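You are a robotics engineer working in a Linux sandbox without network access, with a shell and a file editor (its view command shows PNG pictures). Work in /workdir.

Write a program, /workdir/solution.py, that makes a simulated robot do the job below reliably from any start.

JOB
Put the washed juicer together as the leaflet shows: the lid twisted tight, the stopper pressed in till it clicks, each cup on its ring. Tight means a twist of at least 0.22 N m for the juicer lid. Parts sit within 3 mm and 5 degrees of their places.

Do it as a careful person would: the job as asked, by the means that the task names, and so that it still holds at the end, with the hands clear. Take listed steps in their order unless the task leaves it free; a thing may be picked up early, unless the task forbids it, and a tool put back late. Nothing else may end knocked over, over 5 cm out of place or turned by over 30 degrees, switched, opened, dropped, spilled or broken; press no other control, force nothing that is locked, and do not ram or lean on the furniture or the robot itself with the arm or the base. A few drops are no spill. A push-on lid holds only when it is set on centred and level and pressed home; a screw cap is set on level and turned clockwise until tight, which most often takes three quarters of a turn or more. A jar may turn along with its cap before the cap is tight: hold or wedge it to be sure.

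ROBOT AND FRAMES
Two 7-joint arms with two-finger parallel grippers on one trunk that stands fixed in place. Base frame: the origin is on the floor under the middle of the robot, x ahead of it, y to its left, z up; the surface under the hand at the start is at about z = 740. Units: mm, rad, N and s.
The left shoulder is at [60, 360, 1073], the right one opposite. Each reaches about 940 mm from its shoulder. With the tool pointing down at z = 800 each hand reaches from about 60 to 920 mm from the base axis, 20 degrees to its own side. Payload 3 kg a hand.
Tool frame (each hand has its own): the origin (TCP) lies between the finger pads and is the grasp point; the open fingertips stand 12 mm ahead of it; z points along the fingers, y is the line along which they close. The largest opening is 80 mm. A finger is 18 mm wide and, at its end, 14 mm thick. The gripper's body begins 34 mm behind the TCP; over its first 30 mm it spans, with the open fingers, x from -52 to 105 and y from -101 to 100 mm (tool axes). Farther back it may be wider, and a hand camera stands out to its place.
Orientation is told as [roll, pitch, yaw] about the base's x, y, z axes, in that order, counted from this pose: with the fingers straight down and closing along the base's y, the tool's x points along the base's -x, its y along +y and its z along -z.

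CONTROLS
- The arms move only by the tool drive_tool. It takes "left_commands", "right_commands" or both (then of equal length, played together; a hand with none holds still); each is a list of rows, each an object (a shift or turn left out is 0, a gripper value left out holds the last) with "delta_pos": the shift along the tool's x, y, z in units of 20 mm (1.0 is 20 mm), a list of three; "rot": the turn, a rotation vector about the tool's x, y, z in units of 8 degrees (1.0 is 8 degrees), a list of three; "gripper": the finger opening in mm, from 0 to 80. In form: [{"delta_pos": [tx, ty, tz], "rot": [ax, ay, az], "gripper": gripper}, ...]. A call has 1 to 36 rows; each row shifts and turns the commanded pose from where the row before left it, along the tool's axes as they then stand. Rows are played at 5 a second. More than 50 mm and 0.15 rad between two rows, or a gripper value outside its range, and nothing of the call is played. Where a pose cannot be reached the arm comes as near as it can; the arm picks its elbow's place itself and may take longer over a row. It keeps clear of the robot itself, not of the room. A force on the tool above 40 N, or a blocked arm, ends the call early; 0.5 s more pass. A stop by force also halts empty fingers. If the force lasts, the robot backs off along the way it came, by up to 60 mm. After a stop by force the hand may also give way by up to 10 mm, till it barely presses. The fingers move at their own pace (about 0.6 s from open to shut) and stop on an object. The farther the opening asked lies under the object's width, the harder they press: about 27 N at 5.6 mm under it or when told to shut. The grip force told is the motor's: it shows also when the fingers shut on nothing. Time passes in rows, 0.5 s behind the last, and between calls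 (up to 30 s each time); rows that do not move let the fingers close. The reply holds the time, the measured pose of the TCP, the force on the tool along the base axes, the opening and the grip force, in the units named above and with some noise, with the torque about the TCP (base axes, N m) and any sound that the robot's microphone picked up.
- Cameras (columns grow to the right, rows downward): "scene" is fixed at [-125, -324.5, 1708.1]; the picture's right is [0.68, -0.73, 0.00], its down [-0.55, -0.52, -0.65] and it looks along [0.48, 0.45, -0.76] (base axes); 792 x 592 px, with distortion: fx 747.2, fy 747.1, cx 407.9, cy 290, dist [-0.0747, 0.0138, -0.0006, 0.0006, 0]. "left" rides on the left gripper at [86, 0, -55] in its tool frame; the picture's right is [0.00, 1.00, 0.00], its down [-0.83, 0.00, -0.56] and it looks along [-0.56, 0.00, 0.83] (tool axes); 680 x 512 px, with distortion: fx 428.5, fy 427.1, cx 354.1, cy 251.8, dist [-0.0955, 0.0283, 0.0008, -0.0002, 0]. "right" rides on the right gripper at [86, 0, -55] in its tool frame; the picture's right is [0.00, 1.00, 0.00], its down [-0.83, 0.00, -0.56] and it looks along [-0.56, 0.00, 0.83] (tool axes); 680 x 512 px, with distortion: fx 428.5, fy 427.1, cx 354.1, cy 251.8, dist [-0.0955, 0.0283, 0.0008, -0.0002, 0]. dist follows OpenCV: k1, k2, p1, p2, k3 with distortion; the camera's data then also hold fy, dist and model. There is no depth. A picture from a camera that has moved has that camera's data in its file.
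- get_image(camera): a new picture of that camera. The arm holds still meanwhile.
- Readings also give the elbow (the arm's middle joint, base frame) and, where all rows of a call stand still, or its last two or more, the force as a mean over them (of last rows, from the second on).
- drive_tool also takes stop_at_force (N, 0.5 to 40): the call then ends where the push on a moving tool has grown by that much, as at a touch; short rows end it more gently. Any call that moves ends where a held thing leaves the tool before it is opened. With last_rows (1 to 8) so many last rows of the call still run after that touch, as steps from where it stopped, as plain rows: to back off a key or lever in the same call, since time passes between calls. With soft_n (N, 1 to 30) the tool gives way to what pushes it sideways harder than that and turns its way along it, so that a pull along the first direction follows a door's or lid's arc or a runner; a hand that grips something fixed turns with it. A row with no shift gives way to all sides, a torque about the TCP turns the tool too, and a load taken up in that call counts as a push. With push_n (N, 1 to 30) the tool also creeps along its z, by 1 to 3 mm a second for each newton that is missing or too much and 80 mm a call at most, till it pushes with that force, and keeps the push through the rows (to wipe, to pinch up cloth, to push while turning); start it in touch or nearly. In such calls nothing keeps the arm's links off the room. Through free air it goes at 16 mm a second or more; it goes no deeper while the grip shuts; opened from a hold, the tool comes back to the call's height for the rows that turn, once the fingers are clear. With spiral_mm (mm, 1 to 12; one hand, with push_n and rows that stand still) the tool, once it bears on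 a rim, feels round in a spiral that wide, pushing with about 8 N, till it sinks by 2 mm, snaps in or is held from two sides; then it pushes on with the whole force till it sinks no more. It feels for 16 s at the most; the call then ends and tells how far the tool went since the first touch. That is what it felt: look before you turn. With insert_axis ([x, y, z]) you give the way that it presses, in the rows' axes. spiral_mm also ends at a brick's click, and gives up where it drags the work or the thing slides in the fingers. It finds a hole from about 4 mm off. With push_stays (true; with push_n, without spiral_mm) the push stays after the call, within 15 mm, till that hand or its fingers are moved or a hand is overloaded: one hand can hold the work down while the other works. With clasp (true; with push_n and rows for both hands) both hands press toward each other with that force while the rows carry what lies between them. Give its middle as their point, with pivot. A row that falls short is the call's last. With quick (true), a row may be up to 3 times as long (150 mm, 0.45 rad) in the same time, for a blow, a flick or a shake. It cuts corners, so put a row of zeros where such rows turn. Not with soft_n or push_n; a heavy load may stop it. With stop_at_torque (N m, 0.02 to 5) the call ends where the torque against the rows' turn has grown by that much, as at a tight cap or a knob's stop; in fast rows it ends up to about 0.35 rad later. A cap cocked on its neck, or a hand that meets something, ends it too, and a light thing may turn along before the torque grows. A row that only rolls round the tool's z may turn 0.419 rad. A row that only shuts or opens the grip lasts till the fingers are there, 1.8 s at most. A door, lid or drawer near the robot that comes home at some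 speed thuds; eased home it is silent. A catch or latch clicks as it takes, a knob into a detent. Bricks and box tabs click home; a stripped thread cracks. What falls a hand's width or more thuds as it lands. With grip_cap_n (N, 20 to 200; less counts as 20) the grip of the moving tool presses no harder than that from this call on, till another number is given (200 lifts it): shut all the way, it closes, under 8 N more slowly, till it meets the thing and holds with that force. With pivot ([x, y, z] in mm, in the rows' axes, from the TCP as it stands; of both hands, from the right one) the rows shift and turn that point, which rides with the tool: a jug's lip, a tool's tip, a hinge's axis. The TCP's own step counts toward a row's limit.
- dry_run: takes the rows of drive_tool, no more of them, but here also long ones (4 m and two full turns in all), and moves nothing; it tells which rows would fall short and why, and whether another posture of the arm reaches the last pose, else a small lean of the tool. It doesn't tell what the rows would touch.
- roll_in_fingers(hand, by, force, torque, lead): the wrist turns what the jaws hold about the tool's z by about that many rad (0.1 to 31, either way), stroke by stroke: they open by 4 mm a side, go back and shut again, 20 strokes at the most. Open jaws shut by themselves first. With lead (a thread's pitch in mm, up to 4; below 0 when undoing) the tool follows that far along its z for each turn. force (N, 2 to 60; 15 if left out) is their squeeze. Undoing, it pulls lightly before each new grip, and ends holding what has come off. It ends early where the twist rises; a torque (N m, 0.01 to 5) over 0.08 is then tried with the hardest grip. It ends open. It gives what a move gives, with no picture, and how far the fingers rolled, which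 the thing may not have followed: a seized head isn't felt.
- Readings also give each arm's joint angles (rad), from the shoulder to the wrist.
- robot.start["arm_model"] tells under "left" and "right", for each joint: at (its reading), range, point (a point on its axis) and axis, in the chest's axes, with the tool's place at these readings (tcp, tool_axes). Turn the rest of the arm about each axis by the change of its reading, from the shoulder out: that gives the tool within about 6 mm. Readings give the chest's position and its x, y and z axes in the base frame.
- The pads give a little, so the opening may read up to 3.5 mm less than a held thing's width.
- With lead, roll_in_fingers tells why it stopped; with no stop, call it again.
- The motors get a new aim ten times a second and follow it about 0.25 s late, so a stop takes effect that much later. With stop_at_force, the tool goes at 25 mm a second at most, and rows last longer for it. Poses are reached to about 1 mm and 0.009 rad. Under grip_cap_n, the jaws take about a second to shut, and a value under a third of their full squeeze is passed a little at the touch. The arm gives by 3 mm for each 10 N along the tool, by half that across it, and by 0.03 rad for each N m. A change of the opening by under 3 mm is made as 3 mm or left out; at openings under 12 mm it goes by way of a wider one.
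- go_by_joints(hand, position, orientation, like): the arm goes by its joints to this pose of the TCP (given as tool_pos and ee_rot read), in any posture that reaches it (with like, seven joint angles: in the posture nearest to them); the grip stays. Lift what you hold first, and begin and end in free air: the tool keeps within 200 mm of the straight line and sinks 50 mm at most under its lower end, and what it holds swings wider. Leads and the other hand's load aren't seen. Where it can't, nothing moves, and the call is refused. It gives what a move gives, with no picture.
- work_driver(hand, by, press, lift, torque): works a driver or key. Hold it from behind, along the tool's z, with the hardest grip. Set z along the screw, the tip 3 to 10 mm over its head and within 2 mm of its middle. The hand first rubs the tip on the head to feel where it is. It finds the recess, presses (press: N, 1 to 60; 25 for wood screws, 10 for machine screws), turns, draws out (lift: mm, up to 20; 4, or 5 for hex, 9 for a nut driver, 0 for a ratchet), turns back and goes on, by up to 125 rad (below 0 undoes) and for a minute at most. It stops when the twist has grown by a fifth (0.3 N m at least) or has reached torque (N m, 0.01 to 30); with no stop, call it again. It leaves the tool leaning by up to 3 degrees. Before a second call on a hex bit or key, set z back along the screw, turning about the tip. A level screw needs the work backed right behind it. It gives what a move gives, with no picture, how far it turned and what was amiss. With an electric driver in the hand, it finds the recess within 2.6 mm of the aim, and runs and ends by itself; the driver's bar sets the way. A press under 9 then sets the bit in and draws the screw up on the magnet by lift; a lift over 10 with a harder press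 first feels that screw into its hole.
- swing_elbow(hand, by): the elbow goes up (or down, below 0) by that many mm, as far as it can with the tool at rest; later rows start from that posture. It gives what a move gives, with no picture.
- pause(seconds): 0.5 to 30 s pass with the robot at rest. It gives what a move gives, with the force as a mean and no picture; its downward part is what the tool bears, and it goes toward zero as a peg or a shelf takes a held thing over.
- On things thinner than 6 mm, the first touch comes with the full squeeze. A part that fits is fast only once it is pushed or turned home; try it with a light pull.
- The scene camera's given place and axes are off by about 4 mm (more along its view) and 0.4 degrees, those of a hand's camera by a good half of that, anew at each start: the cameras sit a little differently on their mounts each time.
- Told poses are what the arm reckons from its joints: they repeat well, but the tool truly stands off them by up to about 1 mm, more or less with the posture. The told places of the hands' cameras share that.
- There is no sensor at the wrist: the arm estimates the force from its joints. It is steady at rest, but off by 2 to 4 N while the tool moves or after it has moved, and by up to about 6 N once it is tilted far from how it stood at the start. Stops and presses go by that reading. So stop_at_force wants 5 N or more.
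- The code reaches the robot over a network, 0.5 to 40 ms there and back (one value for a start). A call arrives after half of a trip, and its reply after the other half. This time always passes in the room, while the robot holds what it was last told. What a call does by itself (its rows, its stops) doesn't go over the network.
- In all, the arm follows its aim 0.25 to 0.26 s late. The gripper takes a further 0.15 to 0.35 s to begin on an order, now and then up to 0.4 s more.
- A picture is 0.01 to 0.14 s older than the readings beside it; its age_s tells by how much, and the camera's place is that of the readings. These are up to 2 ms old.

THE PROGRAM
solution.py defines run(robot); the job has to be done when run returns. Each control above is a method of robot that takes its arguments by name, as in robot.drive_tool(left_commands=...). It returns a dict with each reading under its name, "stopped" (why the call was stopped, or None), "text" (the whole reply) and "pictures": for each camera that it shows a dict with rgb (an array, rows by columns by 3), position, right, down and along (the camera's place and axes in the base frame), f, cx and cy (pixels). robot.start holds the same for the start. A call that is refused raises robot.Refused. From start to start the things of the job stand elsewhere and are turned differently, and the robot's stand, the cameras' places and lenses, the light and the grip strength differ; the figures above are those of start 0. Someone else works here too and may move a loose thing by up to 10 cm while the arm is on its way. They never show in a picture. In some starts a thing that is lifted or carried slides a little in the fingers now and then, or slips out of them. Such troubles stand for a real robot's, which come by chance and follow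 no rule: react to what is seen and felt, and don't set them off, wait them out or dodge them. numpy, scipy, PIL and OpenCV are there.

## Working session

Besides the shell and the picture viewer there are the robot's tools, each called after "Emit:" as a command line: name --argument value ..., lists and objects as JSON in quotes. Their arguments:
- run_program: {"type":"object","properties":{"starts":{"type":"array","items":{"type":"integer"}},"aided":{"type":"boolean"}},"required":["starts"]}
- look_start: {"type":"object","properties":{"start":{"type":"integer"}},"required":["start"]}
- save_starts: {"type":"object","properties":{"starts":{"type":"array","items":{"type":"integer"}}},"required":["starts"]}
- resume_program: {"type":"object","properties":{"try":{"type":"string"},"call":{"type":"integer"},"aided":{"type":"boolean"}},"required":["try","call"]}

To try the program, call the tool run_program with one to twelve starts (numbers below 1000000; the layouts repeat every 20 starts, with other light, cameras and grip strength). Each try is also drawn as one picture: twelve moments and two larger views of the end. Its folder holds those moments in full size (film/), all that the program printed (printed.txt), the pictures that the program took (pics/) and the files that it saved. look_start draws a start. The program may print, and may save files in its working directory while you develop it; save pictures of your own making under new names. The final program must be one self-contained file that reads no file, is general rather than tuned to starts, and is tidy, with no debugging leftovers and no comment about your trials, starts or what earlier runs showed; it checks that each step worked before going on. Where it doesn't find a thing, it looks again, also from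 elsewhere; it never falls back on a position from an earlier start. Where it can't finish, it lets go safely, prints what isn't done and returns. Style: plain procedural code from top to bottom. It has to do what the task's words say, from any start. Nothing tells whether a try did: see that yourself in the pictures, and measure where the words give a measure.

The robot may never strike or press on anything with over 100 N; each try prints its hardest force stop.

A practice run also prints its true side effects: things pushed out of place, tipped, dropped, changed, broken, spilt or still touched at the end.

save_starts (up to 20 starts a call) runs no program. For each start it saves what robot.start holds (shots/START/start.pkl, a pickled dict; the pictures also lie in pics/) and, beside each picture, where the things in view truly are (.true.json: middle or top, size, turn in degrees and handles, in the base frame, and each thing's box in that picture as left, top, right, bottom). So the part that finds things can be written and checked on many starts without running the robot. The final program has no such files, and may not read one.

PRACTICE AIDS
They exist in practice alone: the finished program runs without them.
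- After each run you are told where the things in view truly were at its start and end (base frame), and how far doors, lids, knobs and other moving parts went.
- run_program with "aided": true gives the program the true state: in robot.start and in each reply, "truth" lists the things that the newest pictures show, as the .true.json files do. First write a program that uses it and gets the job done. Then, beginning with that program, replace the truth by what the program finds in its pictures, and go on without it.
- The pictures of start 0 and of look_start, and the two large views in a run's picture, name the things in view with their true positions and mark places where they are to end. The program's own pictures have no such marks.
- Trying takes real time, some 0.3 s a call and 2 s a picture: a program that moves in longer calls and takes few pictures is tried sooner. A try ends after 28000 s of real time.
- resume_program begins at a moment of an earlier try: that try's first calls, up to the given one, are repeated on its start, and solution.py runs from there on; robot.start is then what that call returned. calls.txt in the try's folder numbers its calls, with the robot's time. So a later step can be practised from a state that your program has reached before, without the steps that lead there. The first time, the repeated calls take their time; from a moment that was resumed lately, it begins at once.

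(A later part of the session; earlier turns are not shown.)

```bash
cd /workdir; cat src/b_*.py src/d_*.py
```

```text
# ---------------------------------------------------------------- shapes of the things

def tube(z0, z1, r0, r1=None, wall=99.0, x=0.0, clear=False):
    """An upright round solid with the radius r0 at the height z0 and r1 at z1."""
    return dict(z=(z0, z1), low=(r0,), high=(r1 or r0,), wall=wall, x=x, clear=clear)


def block(z0, z1, low, high=None):
    """A solid between two rectangles, each given as (x0, x1, y0, y1)."""
    return dict(z=(z0, z1), low=low, high=high or low, clear=False)


def ring(r, z, x=0.0, y=0.0, arc=(0, 360)):
    """Points along a level circle, each with its tangent."""
    count = int(max(r, 12) * (arc[1] - arc[0]) * DEG / 3)
    a = (arc[0] + (np.arange(count) + 0.5) * (arc[1] - arc[0]) / count) * DEG
    return np.stack([x + r * np.cos(a), y + r * np.sin(a), z + 0 * a, -np.sin(a), np.cos(a), 0 * a], 1)


def line(a, b, step=2.5):
    """Points along a straight edge, each with its tangent."""
    a, b = np.array(a, float), np.array(b, float)
    length = np.linalg.norm(b - a)
    along = np.linspace(1.5, length - 1.5, max(3, int(length / step)))[:, None]
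    return np.hstack([a + along * unit(b - a), 0 * along + unit(b - a)])


def outline(z, x0, x1, y0, y1, step=2.5):
    corners = [(x0, y0, z), (x1, y0, z), (x1, y1, z), (x0, y1, z)]
    return np.vstack([line(corners[i - 1], corners[i], step) for i in range(4)])


def posts(z0, z1, x0, x1, y0, y1):
    return np.vstack([line((x, y, z0), (x, y, z1)) for x in (x0, x1) for y in (y0, y1)])


def shape(solids, marks, paint, edges=(), flanks=(), period=None, rests=(), coat=()):
    """Marks are the level edges that show from above. Flanks are cones, (r0, z0, r1, z1, x), whose
    outline depends on the viewpoint. The period is the turn after which the thing looks the same.
    Rests are its tilts, in degrees about its x and y, when it has fallen over; the coat is its paint
    then, unless it has one colour all over."""
    skin = []
    for solid in solids:
        z0, z1 = solid['z']
        for t in np.linspace(0, 1, int((z1 - z0) / 9) + 2):
            size = (1 - t) * np.array(solid['low']) + t * np.array(solid['high'])
            z = z0 + t * (z1 - z0)
            skin.append(ring(size[0], z, solid['x'])[::2] if len(size) == 1 else outline(z, *size, step=7))
    skin = np.vstack(skin)[:, :3]
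    middle = (skin.min(0) + skin.max(0)) / 2
    all_over = [(paint[0][0], 0.93 * skin[::len(skin) // 150 + 1] + 0.07 * middle)] if len(paint) == 1 else paint
    paint, coat = [[(colour, np.vstack(spots)[:, :3]) for colour, *spots in kind] for kind in (paint, coat or all_over)]
    return dict(solids=solids, marks=np.vstack(marks), edges=np.vstack([*marks, *edges]), flanks=flanks, rests=rests,
                paint=paint, coat=coat, period=period, skin=skin, middle=middle, height=skin[:, 2].max(),
                reach=np.linalg.norm(skin - middle, axis=1).max(), radius=np.hypot(skin[:, 0], skin[:, 1]).max())


def cup(clear, paint, edges):
    return shape([tube(0, 76, 26.8, 29.7, 2.5, clear=clear), tube(0, 4, 26.8, clear=clear)],
                 [ring(30, 75.6), ring(27.15, 75.7)], paint, [ring(27.1, 0.4), *edges], [(27.1, 0, 29.9, 76, 0)],
                 rests=[(0, 88), (0, 180)])


SHAPES = {
    'motor': shape(
        [block(0, 6, (-140, 140, -65, 65)), tube(6, 95, 60, 57), tube(95, 102, 55.8, wall=4.3), tube(95, 126, 7, 5)],
        [ring(r, 6, x) for r in (31.3, 33.6) for x in (-100, 100)]
        + [ring(r, 102, arc=(-70, 250)) for r in (51.6, 55.8)],
        [('red', ring(25, 95), ring(40, 95)),
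         ('light', *[line((x - 18, y, 6), (x + 18, y, 6)) for x in (-100, 100) for y in (-45, -41)])],
        [line((-105, y, 6), (105, y, 6), 6) for y in (-65, 65)] + [line((x, -30, 6), (x, 30, 6)) for x in (-140, 140)],
        period=2 * np.pi),
    'leaflet': shape(
        [block(0, 265, (-210, 210, -96, 96), (-210, 210, 52, 56))],
        [line((-210, -96, 1), (210, -96, 1), 5)],
        [('red', [(x, -80.6, 28) for x in (-162, -42, 106, 136)], [(x, -37.6, 105) for x in (-162, -82, 0, 162)]),
         ('dark', [(x, -80.6, 28) for x in (56, 66, 86, 156)]),
         ('light', [(x, -80.6, 28) for x in (-110, -95, 10, 30)])],
        [line((x, -96, 1), (x, 52, 265), 5) for x in (-210, 210)], period=2 * np.pi),
    'block': shape(
        [block(0, 18, (-20, 20, -20, 20))], [outline(18, -20, 20, -20, 20), ring(6.5, 18)],
        [('tan', ring(14, 18))], [outline(0, -20, 20, -20, 20), posts(0, 18, -20, 20, -20, 20)], period=np.pi / 2),
    'hopper': shape(
        [tube(0, 16, 28.7, wall=3), tube(16, 36.5, 28.7, 44.5, 5), tube(36.5, 45, 44.5, wall=3.3)],
        [ring(44.8, 45.2), ring(41.1, 45.1)], [('red', ring(43, 45), ring(33, 29))],
        [ring(44.8, 36.4), ring(41.1, 36.5), ring(20.9, 15.7), ring(29, 1)],
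        [(29, 0, 29, 16, 0), (44.7, 36.5, 44.7, 45, 0)], rests=[(0, 67), (0, 180)]),
    'bowl': shape(
        [tube(0, 50, 49.5, wall=2.5, clear=True), tube(0, 4, 49.5, wall=37), tube(0, 29.7, 11.5, x=-88.5),
         block(10, 24, (-82, -49, -8, 8)), block(0, 16, (-11, 11, -56, -49)), block(8, 12, (49, 92, -16, 16)),
         block(12, 30, (48, 93, -16.5, -14.5)), block(12, 30, (48, 93, 14.5, 16.5))],
        [ring(49.5, 50), ring(47, 50), ring(49.5, 4), ring(12.8, 4), ring(11.4, 29.7, -88.5), ring(6.1, 29.7, -88.5),
         outline(16, -11, 11, -56, -49), *[line((50, y, 30), (93, y, 30)) for y in (-16.8, 16.8)]],
        [('orange', outline(16, -9, 9, -55, -51)), ('dark', ring(30, 4), ring(8, 29.7, -88.5))],
        [line((-79, y, 24), (-52, y, 24)) for y in (-8, 8)] + [line((50, y, 30), (93, y, 30)) for y in (-14.4, 14.4)]
        + [line((93, y, 10), (93, y, 30)) for y in (-16.7, 16.7)] + [line((93, -16, 9.7), (93, 16, 9.7), 1)],
        [(10.8, 0, 11.5, 29.7, -88.5), (49.5, 0, 49.5, 50, 0)], period=2 * np.pi, rests=[(-90, 0), (0, 180)]),
    'seal': shape(
        [tube(0, 4, 12, wall=3.5), tube(4, 12, 17.7, wall=9.2)],
        [ring(18.1, 11.3), ring(8.5, 11.8)], [('white', ring(13, 12))],
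        [ring(18.1, 3.6), ring(9, 0)], [(18.1, 4, 18.1, 12, 0)], rests=[(0, 90), (0, 180)]),
    'gate': shape(
        [block(0, 2.2, (-3.5, 3.5, -13.3, 13.3), (-5, 5, -13.3, 13.3)), block(2.2, 32, (-5, 5, -13.3, 13.3))],
        [outline(31.9, -4.95, 4.95, -12.8, 12.8, 1.5)], [('yellow', outline(32, -2, 2, -10.5, 10.5))],
        [outline(0.3, -3.55, 3.55, -12.8, 12.8, 1.5), posts(2, 31, -4.95, 4.95, -12.8, 12.8),
         *[line((x, -12.8, 2), (x, 12.8, 2), 1.5) for x in (-4.95, 4.95)]],
        period=np.pi, rests=[(0, 90), (90, 0)]),
    'stopper': shape(
        [tube(0, 11.5, 5.8), tube(11.5, 21.5, 11), tube(21.5, 24, 11, 9)],
        [ring(11.1, 21.6)], [('orange', ring(7, 24))],
        [ring(9.4, 23.4), ring(11, 11.5), ring(5.7, 0)], [(11, 11.5, 11, 21.5, 0), (5.9, 0, 5.9, 11.5, 0)],
        rests=[(0, 66), (0, 90), (0, 180)]),
    'auger': shape(
        [tube(0, 30, 19.5, 27), tube(30, 48, 28), tube(48, 58, 27, 20), tube(58, 72, 11), tube(72, 74, 10, 8)],
        [ring(10.7, 72.9)], [('brown', ring(6, 74), ring(17, 58))],
        [ring(11, 57.5), ring(20, -0.5)], [(11, 58, 11, 72, 0)], rests=[(0, 80), (0, 120)]),
    'cage': shape(
        [tube(0, 6, 45.5, wall=4.3), tube(6, 44, 45.5, wall=4.3, clear=True), tube(44, 55, 45.5, wall=4.3)],
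        [ring(r, z) for r in (45.5, 41.2) for z in (55, 6)], [('light', ring(43.5, 55))],
        [ring(45.5, 44), ring(41.2, 44), ring(45.5, 0.5)], rests=[(0, 90), (0, 180)],
        coat=[('plain', ring(45.3, 49), ring(45.3, 3))]),
    'strainer': shape(
        [tube(0, 8, 27.2, wall=8.8), tube(8, 51.5, 27.2, 38.3, 2), tube(51.5, 63.5, 39.5, wall=3.3)],
        [ring(39.5, 63.5), ring(36.2, 63.5)], [('dark', ring(37.8, 63.5))],
        [ring(39.5, 51.5), ring(36, 52.3), ring(18.4, 7), ring(27, 0.5), ring(27.3, 8)],
        [(27.2, 8, 38.3, 51, 0), (39.5, 51.5, 39.5, 63.5, 0)], rests=[(0, 76), (0, 180)],
        coat=[('dark', ring(39.3, 57), ring(27, 4), ring(23, 0))]),
    'lid': shape(
        [tube(0, 14, 53.7, wall=3.3), tube(14, 36, 49.7, wall=2.5, clear=True),
         tube(36, 50, 49.7, 24.6, 5, clear=True), tube(50, 95, 24.6, wall=4, clear=True)],
        [ring(24.6, 95), ring(20.8, 95), ring(53.7, 14), ring(49.7, 36.3), ring(20.8, 50)], [('plain', ring(35, 44))],
        [ring(53.7, 0), ring(47.2, 14), ring(24.7, 50.8)], [(24.6, 50, 24.6, 95, 0)], rests=[(0, 113)]),
    'pulp cup': cup(False, [('dark', ring(28, 76), ring(10, 60))], []),
    'pusher': shape(
        [tube(0, 43, 19), tube(43, 50, 19, 25), tube(50, 53, 25), tube(53, 86, 14), tube(86, 88, 14, 11)],
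        [ring(13.9, 85), ring(25, 52.5)], [('dark', ring(7, 88), ring(20, 53))],
        [ring(19, -1), ring(13.9, 52.8)], [(13.9, 53, 13.9, 85, 0), (19.4, 0, 19.4, 43, 0)],
        rests=[(0, 84), (0, 108)]),
    'juice cup': cup(True, [('plain', ring(28, 76))], [ring(24.1, 3.8)]),
    'finger': shape(
        [block(-12, 12, (-9, 9, 0, 16), (-9, 9, 0, 14)), block(-36, -12, (-11, 11, 2, 30), (-10, 10, 0, 18))],
        [outline(12, -9, 9, 0, 14)], []),
    'pads': shape(
        [block(-5.9, 9.2, (-9, 9, 40, 49)), block(-5.9, 9.2, (-9, 9, -49, -40))],
        [line((x0, side * y0, z0), (x1, side * y1, z1), 0.5) for side in (1, -1) for x0, y0, z0, x1, y1, z1 in (
            (9, 49, -6, 9, 49, 9), (9, 39, 9.2, 9, 50, 9.2),
            (9, 48.7, -5.9, -9, 48.7, -5.9), (-9, 40, -5.6, -9, 49, -5.6))],
        [('dark', *[line((9, y, -5), (9, y, 8)) for y in (-45, 45)])], period=np.pi),
}


def laid_down(name, rotation):
    """The place of a thing that is turned so, with its middle over the origin and its lowest point on it."""
    model = SHAPES[name]
    return frame(-np.append((rotation @ model['middle'])[:2], (model['skin'] @ rotation[2]).min()), rotation)


def gap(name, points, opaque=False):
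    """Signed distance from points, given in the thing's own frame, to its solids."""
    x, y, z = points[..., 0], points[..., 1], points[..., 2]
    nearest = np.full(x.shape, np.inf)
    for solid in SHAPES[name]['solids']:
        if opaque and solid['clear']:
            continue
        z0, z1 = solid['z']
        t = np.clip((z - z0) / (z1 - z0), 0, 1)
        size = [a + t * (b - a) for a, b in zip(solid['low'], solid['high'])]
        if len(size) == 1:
            beyond = np.hypot(x - solid['x'], y) - size[0]
            apart = [np.maximum(beyond, -beyond - solid['wall'])]
        else:
            apart = [np.maximum(size[0] - x, x - size[1]), np.maximum(size[2] - y, y - size[3])]
        apart.append(np.maximum(z0 - z, z - z1))
        outside = np.sqrt(sum(np.maximum(d, 0) ** 2 for d in apart))
        nearest = np.minimum(nearest, outside + np.minimum(np.maximum.reduce(apart), 0))
    return nearest


# ---------------------------------------------------------------- finding things

GRID = 2.0


def scene(*without):
    """All known things but the named ones, as a list of (name, place)."""
    return [(name, place) for name, place in where.items() if name not in without]


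def on_table(name, shift=3.0, turn=3.0):
    return freedom([shift, shift, 0.5], [0, 0, turn if SHAPES[name]['period'] else 0])


def open_pixels(view, blockers):
    """A map of the pixels that are not covered by the fingers or the given things."""
    covered = np.zeros(view['size'][::-1], np.uint8)
    for name, place in blockers + view['fingers']:
        skin = SHAPES[name]['skin']
        pixels, depth = project(view, carry(place, skin[skin[:, 2] > 8] if name == 'motor' else skin))
        if (depth > 20).any():
            cv2.fillConvexPoly(covered, cv2.convexHull(pixels[depth > 20].astype(np.int32)), 1)
    return covered == 0


def layer(views, masks, xs, ys, z, slack):
    """How well the views together show an edge of each direction, and each colour, over a level plane:
    from 0 to 255."""
    grid = np.stack([*np.meshgrid(xs, ys, indexing='ij'), np.full((len(xs), len(ys)), z)], -1).reshape(-1, 3)
    total, count = np.zeros((SECTORS + len(COLOURS), len(grid)), np.float32), np.full(len(grid), 0.3, np.float32)
    for view, mask in zip(views, masks):
        pixels, depth = project(view, grid)
        seen = np.nonzero(in_picture(view, pixels) & mask[cell(view, pixels)])[0]
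        pixels, reach = pixels[seen].astype(np.float32), slack * view['lens'][0, 0] / depth[seen]
        index = cell(view, pixels)
        steps = [project(view, grid[seen] + axis)[0] - pixels for axis in np.eye(3)[:2]]
        for sector in range(SECTORS):
            along = steps[0] * np.cos(sector * np.pi / SECTORS) + steps[1] * np.sin(sector * np.pi / SECTORS)
            way = view['points'][view['nearest'][(sector_of(along[:, ::-1] * [-1, 1]), *index)]] - pixels
            total[sector, seen] += np.exp(-0.5 * np.minimum((way ** 2).sum(1) / reach ** 2, 50))
        total[SECTORS:, seen] += view['colours'][index] >> np.arange(len(COLOURS))[:, None] & 1
        count[seen] += 1
    return np.round(255 * total / count).astype(np.uint8).reshape(-1, len(xs), len(ys))


def guesses(views, name, low, high, blockers, slack=1.5, number=5):
    """The likeliest places of a thing that stands on the table between the corners low and high."""
    model, margin = SHAPES[name], int(SHAPES[name]['radius'] / GRID) + 16
    xs, ys = [np.arange(low[i] - margin * GRID, high[i] + margin * GRID, GRID) for i in (0, 1)]
    masks = [open_pixels(view, blockers) for view in views]
    marks = model['marks'][::len(model['marks']) // 90 + 1]
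    paint = [(SECTORS + COLOURS.index(colour), spots[::len(spots) // 15 + 1]) for colour, spots in model['paint']]
    heights = {round(z) for points in [marks] + [spots for _, spots in paint] for z in points[:, 2]}
    strips = np.array_split(xs, len(xs) // 80 + 1)
    layers = {z: np.hstack([layer(views, masks, strip, ys, TABLE + z, slack) for strip in strips]) for z in heights}

    def mean(kinds, points):
        cells = np.round(points[:, :2] / GRID).astype(int) + margin
        total = np.zeros((len(xs) - 2 * margin, len(ys) - 2 * margin), np.uint16)
        for kind, (i, j), z in zip(kinds, cells, points[:, 2]):
            total += layers[round(z)][kind, i:i + len(total), j:j + total.shape[1]]
        return total / (255 * len(points))

    yaws = np.arange(0, model['period'] or 1e-3, min(2.5 * slack / model['radius'], 0.2))
    score, best_yaw = 0.0, 0.0
    for yaw in yaws:
        turn = upright([0, 0, 0], yaw)
        kinds = sector_of(carry(turn, marks[:, 3:]))
        value = mean(kinds, carry(turn, marks[:, :3]))
        for kind, spots in paint:
            value = value * (0.25 + mean([kind] * len(spots), carry(turn, spots)))
        score, best_yaw = np.maximum(score, value), np.where(value > score, yaw, best_yaw)
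    grid = np.stack(np.meshgrid(xs[margin:-margin], ys[margin:-margin], [TABLE], indexing='ij'), -1)[:, :, 0]
    for other, place in scene(name):
        if place[2, 3] < TABLE + 3:
            score[gap(other, local(place, grid + 3 * UP)) < 3] = 0
            score[np.linalg.norm(grid - place[:3, 3], axis=-1) < 25] = 0
    found = []
    for _ in range(number):
        k = np.unravel_index(score.argmax(), score.shape)
        found.append(upright(grid[k], best_yaw[k]))
        score[np.linalg.norm(grid - grid[k], axis=-1) < 8] = 0
    return found


def merit(result, by_colour=0.7):
    """How well the views bear a fit out, from 0 to 1."""
    return result['edges'] * (1 - by_colour + by_colour * result['colour']) * result['count'] / (result['count'] + 10)


def search(views, name, low, high, slack=1.5):
    """The best place for a thing on the table, and how well the views bear it out."""
    blockers = [thing for thing in scene(name) if thing[0] in ('motor', 'leaflet')]
    best = (0.0, None)
    for place in guesses(views, name, low, high, blockers, slack):
        near = [view for view in views if in_picture(view, project(view, carry(place, SHAPES[name]['skin']))[0]).any()]
        result = fit(near, [(name, place)], scene(name), on_table(name, 2 * slack, 2.0), starts=40)
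        if merit(result) > best[0]:
            best = (merit(result), result['motion'] @ place)
    return best


def leeway(name, place, shift, turn):
    """How far the place of a thing that stands or lies somewhere may be off."""
    return on_table(name, shift, turn) if tilt_of(place) < 2 * DEG else freedom([shift, shift, 1.0], [2, 2, turn])


def odd_spots(views, name, low, high, number=4):
    """Points on the table at which the views show edges and the colour of a thing, and no known thing stands."""
    model = SHAPES[name]
    xs, ys = [np.arange(low[i], high[i], 4.0) for i in (0, 1)]
    masks = [open_pixels(view, scene(name)) for view in views]
    shown = layer(views, masks, xs, ys, TABLE + 0.7 * model['radius'], 3.0) / 255
    edges, colour = [cv2.GaussianBlur(part, (0, 0), model['reach'] / 8)
                     for part in (shown[:SECTORS].mean(0), shown[SECTORS + COLOURS.index(model['paint'][-1][0])])]
    score, grid = edges * (0.1 + colour), np.stack(np.meshgrid(xs, ys, [TABLE], indexing='ij'), -1)[:, :, 0]
    spots = []
    while len(spots) < number and score.max() > 0:
        spots.append(grid[np.unravel_index(score.argmax(), score.shape)])
        score[np.linalg.norm(grid - spots[-1], axis=-1) < 0.7 * model['reach']] = 0
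    return spots


def search_fallen(views, name, spots):
    """The best place for a thing that has fallen near one of the spots, on to the table or on to the
    plate of the motor, and how well the views bear it out."""
    model, found = SHAPES[name], [(0.0, None)]
    for spot in spots:
        on_plate = gap('motor', local(where['motor'], spot + 3 * UP)) < 0
        spot = spot + 6 * UP * on_plate
        near = [view for view in views if in_picture(view, project(view, spot + 10 * UP)[0])][:5]
        for rest in model['rests'] + [(0, 0)] * int(on_plate):
            lying = laid_down(name, Rotation.from_rotvec(np.array([*rest, 0]) * DEG).as_matrix())
            turns = model['period'] or rest[1] % 180
            spread, trials = freedom([model['reach'] / 4] * 2 + [1.0], [0, 0, 8 * bool(turns)]), []
            for yaw in np.arange(0, 360 if turns else 1, 20) * DEG:
                place = upright(spot, yaw) @ lying
                result = fit(near, [(name, place)], scene(name), spread, spot, starts=48)
                trials.append((merit(result), result['motion'] @ place))
            for _, place in sorted(trials, key=lambda trial: -trial[0])[:2]:
                middle = carry(place, model['middle'])
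                result = fit(near, [(name, place)], scene(name), leeway(name, place, 3, 4), middle)
                found.append((merit(result), result['motion'] @ place))
    return max(found, key=lambda entry: entry[0])


def sighting(view, name, place):
    """How far a view shows a thing off its place, as x, y, z and yaw; the weight of that; and how it
    changes with a twist of the camera. None if the thing does not show well."""
    spread = freedom([2.5, 2.5, 2.5 if name == 'pads' else 1.5], [0, 0, bool(SHAPES[name]['period'])])
    result = fit([dict(view, fingers=[]) if name == 'pads' else view], [(name, place)], scene(name), spread, starts=40)
    if result['edges'] < 0.4 or result['count'] < 0.3 * len(SHAPES[name]['marks']):
        return None
    model, camera, parts = result['models'][0], camera_of(view), [0, 1, 2, 5]
    apart = misses(model, result['twist'][None])[1][0]
    rates = np.einsum('ni,nij->nj', model['normals'], model['rates'])[:, parts]
    known = (rates.T * np.exp(-0.5 * (apart / model['slack']) ** 2) / model['slack'] ** 2) @ rates * 0.3
    spread = np.linalg.inv(known + np.diag([1e-3, 1e-3, 1e-3, 1.0])) + np.diag([0.3, 0.3, 0.5, 0.003]) ** 2
    effect = -np.kron(np.eye(2), camera[:3, :3])
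    effect[:3, 3:] = -np.cross(camera[:3, :3].T, place[:3, 3] - camera[:3, 3]).T
    seen = np.append((result['motion'] @ place - place)[:3, 3], yaw_of(result['motion']))
    return seen, np.linalg.inv(spread), effect[parts]


def calibrate(views, names):
    """Adjusts the mounts of the cameras and the places of the things till all views agree, and show
    the pads of the open fingers where they are."""
    size = 12 + 3 * len(names)
    normal = np.diag(np.concatenate([np.tile([2.0] * 3 + [0.005] * 3, 2), np.tile([5, 5, 0.1], len(names))]) ** -2.0)
    mounts = [mount.setdefault(hand, np.eye(4)) for hand in HANDS]
    so_far = np.ravel([[place[:3, 3], Rotation.from_matrix(place[:3, :3]).as_rotvec()] for place in mounts])
    pull = -normal[:, :12] @ so_far
    rows = []
    for view in views:
        for n, name in enumerate([*names, 'pads']):
            found = sighting(view, name, where.get(name, view['tool']))
            if found:
                effect = np.zeros((4, size + 3))
                effect[:, 6 * HANDS.index(view['hand']) + np.arange(6)] = found[2]
                effect[[0, 1, 3], 12 + 3 * n + np.arange(3)] = 1
                rows.append((effect[:, :size], found[1], found[0]))
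    step = np.zeros(size)
    for tolerance in (1e4, 30, 10, 10):
        trust = [1 / (1 + (seen - a @ step) @ w @ (seen - a @ step) / tolerance) for a, w, seen in rows]
        step = np.linalg.solve(normal + sum(t * a.T @ w @ a for t, (a, w, _) in zip(trust, rows)),
                               pull + sum(t * a.T @ w @ seen for t, (a, w, seen) in zip(trust, rows)))
    for hand, twist in zip(HANDS, step[:12].reshape(2, 6)):
        mount[hand] = mount[hand] @ shifted(twist, np.zeros(3))
    for name, (x, y, yaw) in zip(names, step[12:].reshape(-1, 3)):
        where[name] = upright([*where[name][:2, 3] + [x, y], TABLE], yaw_of(where[name]) + yaw)
```

```bash
cd /workdir; grep -v '      \. ' runs/041_start222/log.txt | cut -c1-200 | sed -n 120,160p; echo; ls runs/041_start222 runs/041_start222/film | head -50; tail -5 runs/041_start222/calls.txt | cut -c1-300
```

```text
runs/041_start222:
calls.txt
dbg.pkl
film
film.png
log.txt
pics
printed.txt
solution.py

runs/041_start222/film:
00_0s.png
01_17s.png
02_37s.png
03_84s.png
04_103s.png
05_124s.png
06_159s.png
07_189s.png
08_223s.png
09_285s.png
10_348s.png
11_403s.png
265 375.8 s drive_tool
266 383.0 s drive_tool
267 390.7 s drive_tool
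268 397.5 s drive_tool
269 403.3 s drive_tool
```

```bash
cd /workdir; for s in 223 225; do echo "#### $s"; grep -v '      \. ' runs/041_start$s/log.txt | cut -c1-170 | grep -E '=====|!!!|fallen cage|search cage|take cage|find cage|DROPPED|shove' | head -70; done
```

```text
#### 223
   0    0.0 ===== survey cpu 1
  57   48.7    search cage q 0.53 [412.1, 299.1] ERR [0.1, 2.1, 0.8] yaw 0.0 truetilt 0 age 0
  68   89.8 ===== topple bowl cpu 105
  93  128.5 !!! DROPPED bowl
 134  203.3 ===== topple strainer cpu 139
 152  223.2 !!! DROPPED strainer
 246  367.0 !!! travel the left hand was stopped on its way
 277  415.0 !!! reach_for the strainer is not where it was
 315  469.7 ===== topple cage cpu 213
 315  469.7 take cage ('left', (51.5, 4, 9, 43.4), 0, -1, 0, 0)
 328  485.7 !!! take the cage is not in the left hand
 329  488.6 find cage
 340  498.4    search cage q 0.77 [412.5, 291.9] ERR [0.5, -0.1, 0.4] yaw 0.0 truetilt 0 age 0
 340  498.4    fallen cage q 0.52 tilt 180 ERR [0.5, -0.0, -3.8] yaw 0.0 truetilt 0 age 0 spots [[413.0, 296.0], [395.0, 274.0], [407.0, 310.0], [427.0, 254.0], [439.0, 3
 354  524.8    search cage q 0.60 [412.3, 291.8] ERR [0.3, -0.2, 0.3] yaw 0.0 truetilt 0 age 0
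 354  524.8    fallen cage q 0.40 tilt 178 ERR [1.0, -0.0, 0.1] yaw 0.0 truetilt 0 age 0 spots [[413.0, 292.0]] cpu 3
 354  524.8 take cage ('left', (51.5, 4, 9, 43.4), 0, -1, 0, 0)
 372  549.7 !!! DROPPED cage
 374  554.6 find cage
 385  563.0    search cage q 0.14 [484.3, 312.2] ERR [7.3, -5.8, -24.4] yaw 0.0 truetilt 128 age 0
 385  563.0    fallen cage q 0.21 tilt 177 ERR [2.4, 1.6, -22.8] yaw 0.0 truetilt 128 age 0 spots [[411.0, 378.0], [429.0, 288.0], [441.0, 252.0], [429.0, 328.0], [393.0,
 399  590.0    search cage q 0.12 [474.7, 311.6] ERR [-2.3, -6.4, -24.8] yaw 0.0 truetilt 128 age 0
 399  590.0    fallen cage q 0.22 tilt 179 ERR [-2.1, 2.8, -23.1] yaw 0.0 truetilt 128 age 0 spots [[479.0, 320.0]] cpu 2
 453  641.5    search cage q 0.21 [339.9, -167.0] ERR [-137.1, -485.0, -24.6] yaw 0.0 truetilt 128 age 0
 453  641.5    fallen cage q 0.15 tilt 89 ERR [464.7, -840.3, -6.8] yaw 0.0 truetilt 128 age 0 spots [[529.0, -452.0], [929.0, -480.0], [549.0, -420.0], [929.0, -440.0]] 
 466  670.9    search cage q 0.17 [320.6, -162.9] ERR [-156.4, -480.9, -24.8] yaw 0.0 truetilt 128 age 0
 466  670.9    fallen cage q 0.34 tilt 179 ERR [-148.4, -470.6, -24.8] yaw 0.0 truetilt 128 age 0 spots [[340.0, -167.0]] cpu 2
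 491  705.7 take cage ('right', (3.5, 4, 9, 43.4), -125, 1, 0, 0)
 496  711.8 !!! reach_for the cage is not where it was
 497  715.0 find cage
 508  725.0    search cage q 0.08 [265.4, -254.3] ERR [-211.6, -572.3, -24.8] yaw 0.0 truetilt 128 age 0
 508  725.0    fallen cage q 0.15 tilt 90 ERR [-209.3, -584.7, -6.6] yaw 0.0 truetilt 128 age 0 spots [[328.0, -153.0], [309.0, -243.0], [297.0, -279.0], [321.0, -207.0],
 534  764.0    search cage q 0.05 [281.3, -286.6] ERR [-195.7, -604.6, -24.2] yaw 0.0 truetilt 128 age 0
 534  764.0    fallen cage q 0.08 tilt 85 ERR [-205.8, -592.8, -5.8] yaw 0.0 truetilt 128 age 0 spots [[268.0, -267.0]] cpu 4
 591  820.2    search cage q 0.15 [503.9, -187.3] ERR [26.9, -505.3, -24.8] yaw 0.0 truetilt 128 age 0
 591  820.2    fallen cage q 0.11 tilt 178 ERR [473.8, -772.9, -24.9] yaw 0.0 truetilt 128 age 0 spots [[525.0, -480.0], [529.0, -440.0], [933.0, -480.0], [557.0, -412.0]
 607  856.8    search cage q 0.13 [516.9, -166.1] ERR [39.9, -484.1, -24.7] yaw 0.0 truetilt 128 age 0
 607  856.8    fallen cage q 0.27 tilt 176 ERR [18.7, -490.2, -23.3] yaw 0.0 truetilt 128 age 0 spots [[504.0, -187.0]] cpu 4
 632  895.4 take cage ('right', (3.5, 4, 9, 43.4), -135, 1, 0, 0)
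 637  902.6 !!! reach_for the cage is not where it was
 638  906.0 find cage
 649  915.9    search cage q 0.12 [491.0, -336.4] ERR [14.0, -654.4, -24.6] yaw 0.0 truetilt 128 age 0
 649  915.9    fallen cage q 0.14 tilt 87 ERR [-23.6, -621.8, -6.8] yaw 0.0 truetilt 128 age 0 spots [[493.0, -173.0], [431.0, -279.0], [443.0, -243.0], [443.0, -315.0], 
 659  936.7    search cage q 0.11 [455.3, -325.2] ERR [-21.7, -643.2, -24.6] yaw 0.0 truetilt 128 age 0
 659  936.7    fallen cage q 0.10 tilt 88 ERR [-24.5, -623.3, -6.4] yaw 0.0 truetilt 128 age 0 spots [[453.0, -304.0]] cpu 3
 719  992.9    search cage q 0.18 [345.1, -60.8] ERR [-131.9, -378.8, -25.7] yaw 0.0 truetilt 128 age 0
 719  992.9    fallen cage q 0.13 tilt 89 ERR [472.5, -835.0, -7.1] yaw 0.0 truetilt 128 age 0 spots [[525.0, -480.0], [525.0, -440.0], [557.0, -460.0], [933.0, -480.0]] 
 731 1027.5    search cage q 0.16 [326.4, -61.5] ERR [-150.6, -379.5, -24.4] yaw 0.0 truetilt 128 age 0
 731 1027.5    fallen cage q 0.34 tilt 179 ERR [-144.8, -365.8, -25.4] yaw 0.0 truetilt 128 age 0 spots [[345.0, -61.0]] cpu 3
 756 1062.3 shove cage left
 770 1112.0 find cage
 790 1131.6    search cage q 0.07 [274.7, -164.3] ERR [-202.3, -482.3, -24.6] yaw 0.0 truetilt 128 age 0
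 790 1131.6    fallen cage q 0.26 tilt 85 ERR [-205.2, -522.3, -7.0] yaw 0.0 truetilt 128 age 0 spots [[332.0, -48.0], [293.0, -122.0], [257.0, -110.0], [313.0, -218.0], 
 806 1166.3    search cage q 0.07 [283.6, -178.0] ERR [-193.4, -496.0, -24.7] yaw 0.0 truetilt 128 age 0
 806 1166.3    fallen cage q 0.12 tilt 87 ERR [-207.8, -497.5, -8.2] yaw 0.0 truetilt 128 age 0 spots [[272.0, -204.0]] cpu 3
 868 1225.6    search cage q 0.14 [496.3, -184.0] ERR [19.3, -502.0, -24.6] yaw 0.0 truetilt 128 age 0
 868 1225.6    fallen cage q 0.11 tilt 176 ERR [468.9, -773.5, -24.6] yaw 0.0 truetilt 128 age 0 spots [[533.0, -448.0], [553.0, -416.0], [933.0, -480.0], [513.0, -480.0]
 884 1258.4    search cage q 0.16 [488.4, -179.7] ERR [11.4, -497.7, -24.8] yaw 0.0 truetilt 128 age 0
 884 1258.4    fallen cage q 0.24 tilt 180 ERR [15.4, -493.5, -25.7] yaw 0.0 truetilt 128 age 0 spots [[496.0, -184.0]] cpu 2
 884 1258.4 !!! find the cage is not to be seen
 885 1264.0 find cage
 896 1273.1    search cage q 0.08 [270.9, -154.7] ERR [-206.1, -472.7, -24.4] yaw 0.0 truetilt 128 age 0
 896 1273.1    fallen cage q 0.23 tilt 85 ERR [-205.1, -479.1, -6.6] yaw 0.0 truetilt 128 age 0 spots [[332.0, -48.0], [289.0, -114.0], [317.0, -218.0], [301.0, -150.0], 
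 911 1303.5    search cage q 0.06 [284.6, -132.4] ERR [-192.4, -450.4, -24.7] yaw 0.0 truetilt 128 age 0
 911 1303.5    fallen cage q 0.13 tilt 88 ERR [-207.2, -445.5, -7.2] yaw 0.0 truetilt 128 age 0 spots [[272.0, -161.0]] cpu 2
 972 1357.5    search cage q 0.16 [495.9, -184.6] ERR [18.9, -502.6, -24.6] yaw 0.0 truetilt 128 age 0
 972 1357.5    fallen cage q 0.08 tilt 175 ERR [79.5, -761.0, -25.3] yaw 0.0 truetilt 128 age 0 spots [[529.0, -452.0], [549.0, -420.0], [409.0, -480.0], [509.0, -420.0]]
 987 1387.0    search cage q 0.15 [487.8, -179.1] ERR [10.8, -497.1, -25.0] yaw 0.0 truetilt 128 age 0
 987 1387.0    fallen cage q 0.22 tilt 178 ERR [20.3, -496.2, -22.3] yaw 0.0 truetilt 128 age 0 spots [[496.0, -185.0]] cpu 2
 987 1387.0 !!! find the cage is not to be seen
#### 225
   0    0.0 ===== survey cpu 0
  56   49.3    search cage q 0.74 [558.4, 256.8] ERR [0.4, -0.2, 0.5] yaw 0.0 truetilt 0 age 0
  56   49.3 ===== topple auger cpu 93
  80  108.3 !!! DROPPED auger
 252  326.8 ===== topple cage cpu 152
 252  326.8 take cage ('left', (51.5, 4, 9, 43.4), 0, 1, 0, 0)
 278  359.8 !!! DROPPED cage
 280  364.7 find cage
 300  383.6    search cage q 0.16 [426.0, -168.3] ERR [-2.0, -3.3, -20.1] yaw 0.0 truetilt 40 age 0
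 300  383.6    fallen cage q 0.23 tilt 177 ERR [-3.5, 2.0, -19.5] yaw 0.0 truetilt 40 age 0 spots [[427.0, -167.0], [448.0, -173.0], [412.0, -161.0], [468.0, -141.0], [43
 312  406.0    search cage q 0.11 [421.0, -154.8] ERR [-7.0, 10.2, -22.9] yaw 0.0 truetilt 40 age 0
 312  406.0    fallen cage q 0.15 tilt 177 ERR [-1.6, -0.8, -22.7] yaw 0.0 truetilt 40 age 0 spots [[424.0, -163.0]] cpu 3
 372  460.7    search cage q 0.12 [425.5, -163.2] ERR [-2.5, 1.8, -21.4] yaw 0.0 truetilt 40 age 0
 372  460.7    fallen cage q 0.21 tilt 179 ERR [-1.2, -3.2, -18.5] yaw 0.0 truetilt 40 age 0 spots [[452.0, -172.0], [416.0, -160.0], [464.0, -136.0], [996.0, -480.0]] cp
 386  497.7    search cage q 0.11 [421.9, -166.8] ERR [-6.1, -1.8, -20.9] yaw 0.0 truetilt 40 age 0
 386  497.7    fallen cage q 0.17 tilt 179 ERR [-1.2, -3.6, -21.5] yaw 0.0 truetilt 40 age 0 spots [[427.0, -168.0]] cpu 3
 386  497.7 !!! find the cage is not to be seen
 387  504.3 find cage
 397  512.5    search cage q 0.16 [426.4, -168.2] ERR [-1.6, -3.2, -20.3] yaw 0.0 truetilt 40 age 0
 397  512.5    fallen cage q 0.23 tilt 179 ERR [-1.6, -3.4, -18.3] yaw 0.0 truetilt 40 age 0 spots [[427.0, -167.0], [448.0, -173.0], [412.0, -161.0], [468.0, -141.0], [4
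 410  540.1    search cage q 0.11 [427.4, -167.9] ERR [-0.6, -2.9, -21.2] yaw 0.0 truetilt 40 age 0
 410  540.1    fallen cage q 0.17 tilt 179 ERR [-1.2, -3.8, -20.7] yaw 0.0 truetilt 40 age 0 spots [[426.0, -168.0]] cpu 3
 470  597.9    search cage q 0.13 [426.3, -168.2] ERR [-1.7, -3.2, -20.2] yaw 0.0 truetilt 40 age 0
 470  597.9    fallen cage q 0.21 tilt 91 ERR [0.2, -7.7, -7.5] yaw 0.0 truetilt 40 age 0 spots [[452.0, -172.0], [416.0, -160.0], [464.0, -136.0], [440.0, -208.0]] cpu 1
 483  631.7    search cage q 0.10 [427.9, -169.0] ERR [-0.1, -4.0, -21.5] yaw 0.0 truetilt 40 age 0
 483  631.7    fallen cage q 0.16 tilt 179 ERR [-1.1, -3.5, -20.5] yaw 0.0 truetilt 40 age 0 spots [[428.0, -173.0]] cpu 2
 483  631.7 !!! find the cage is not to be seen
```

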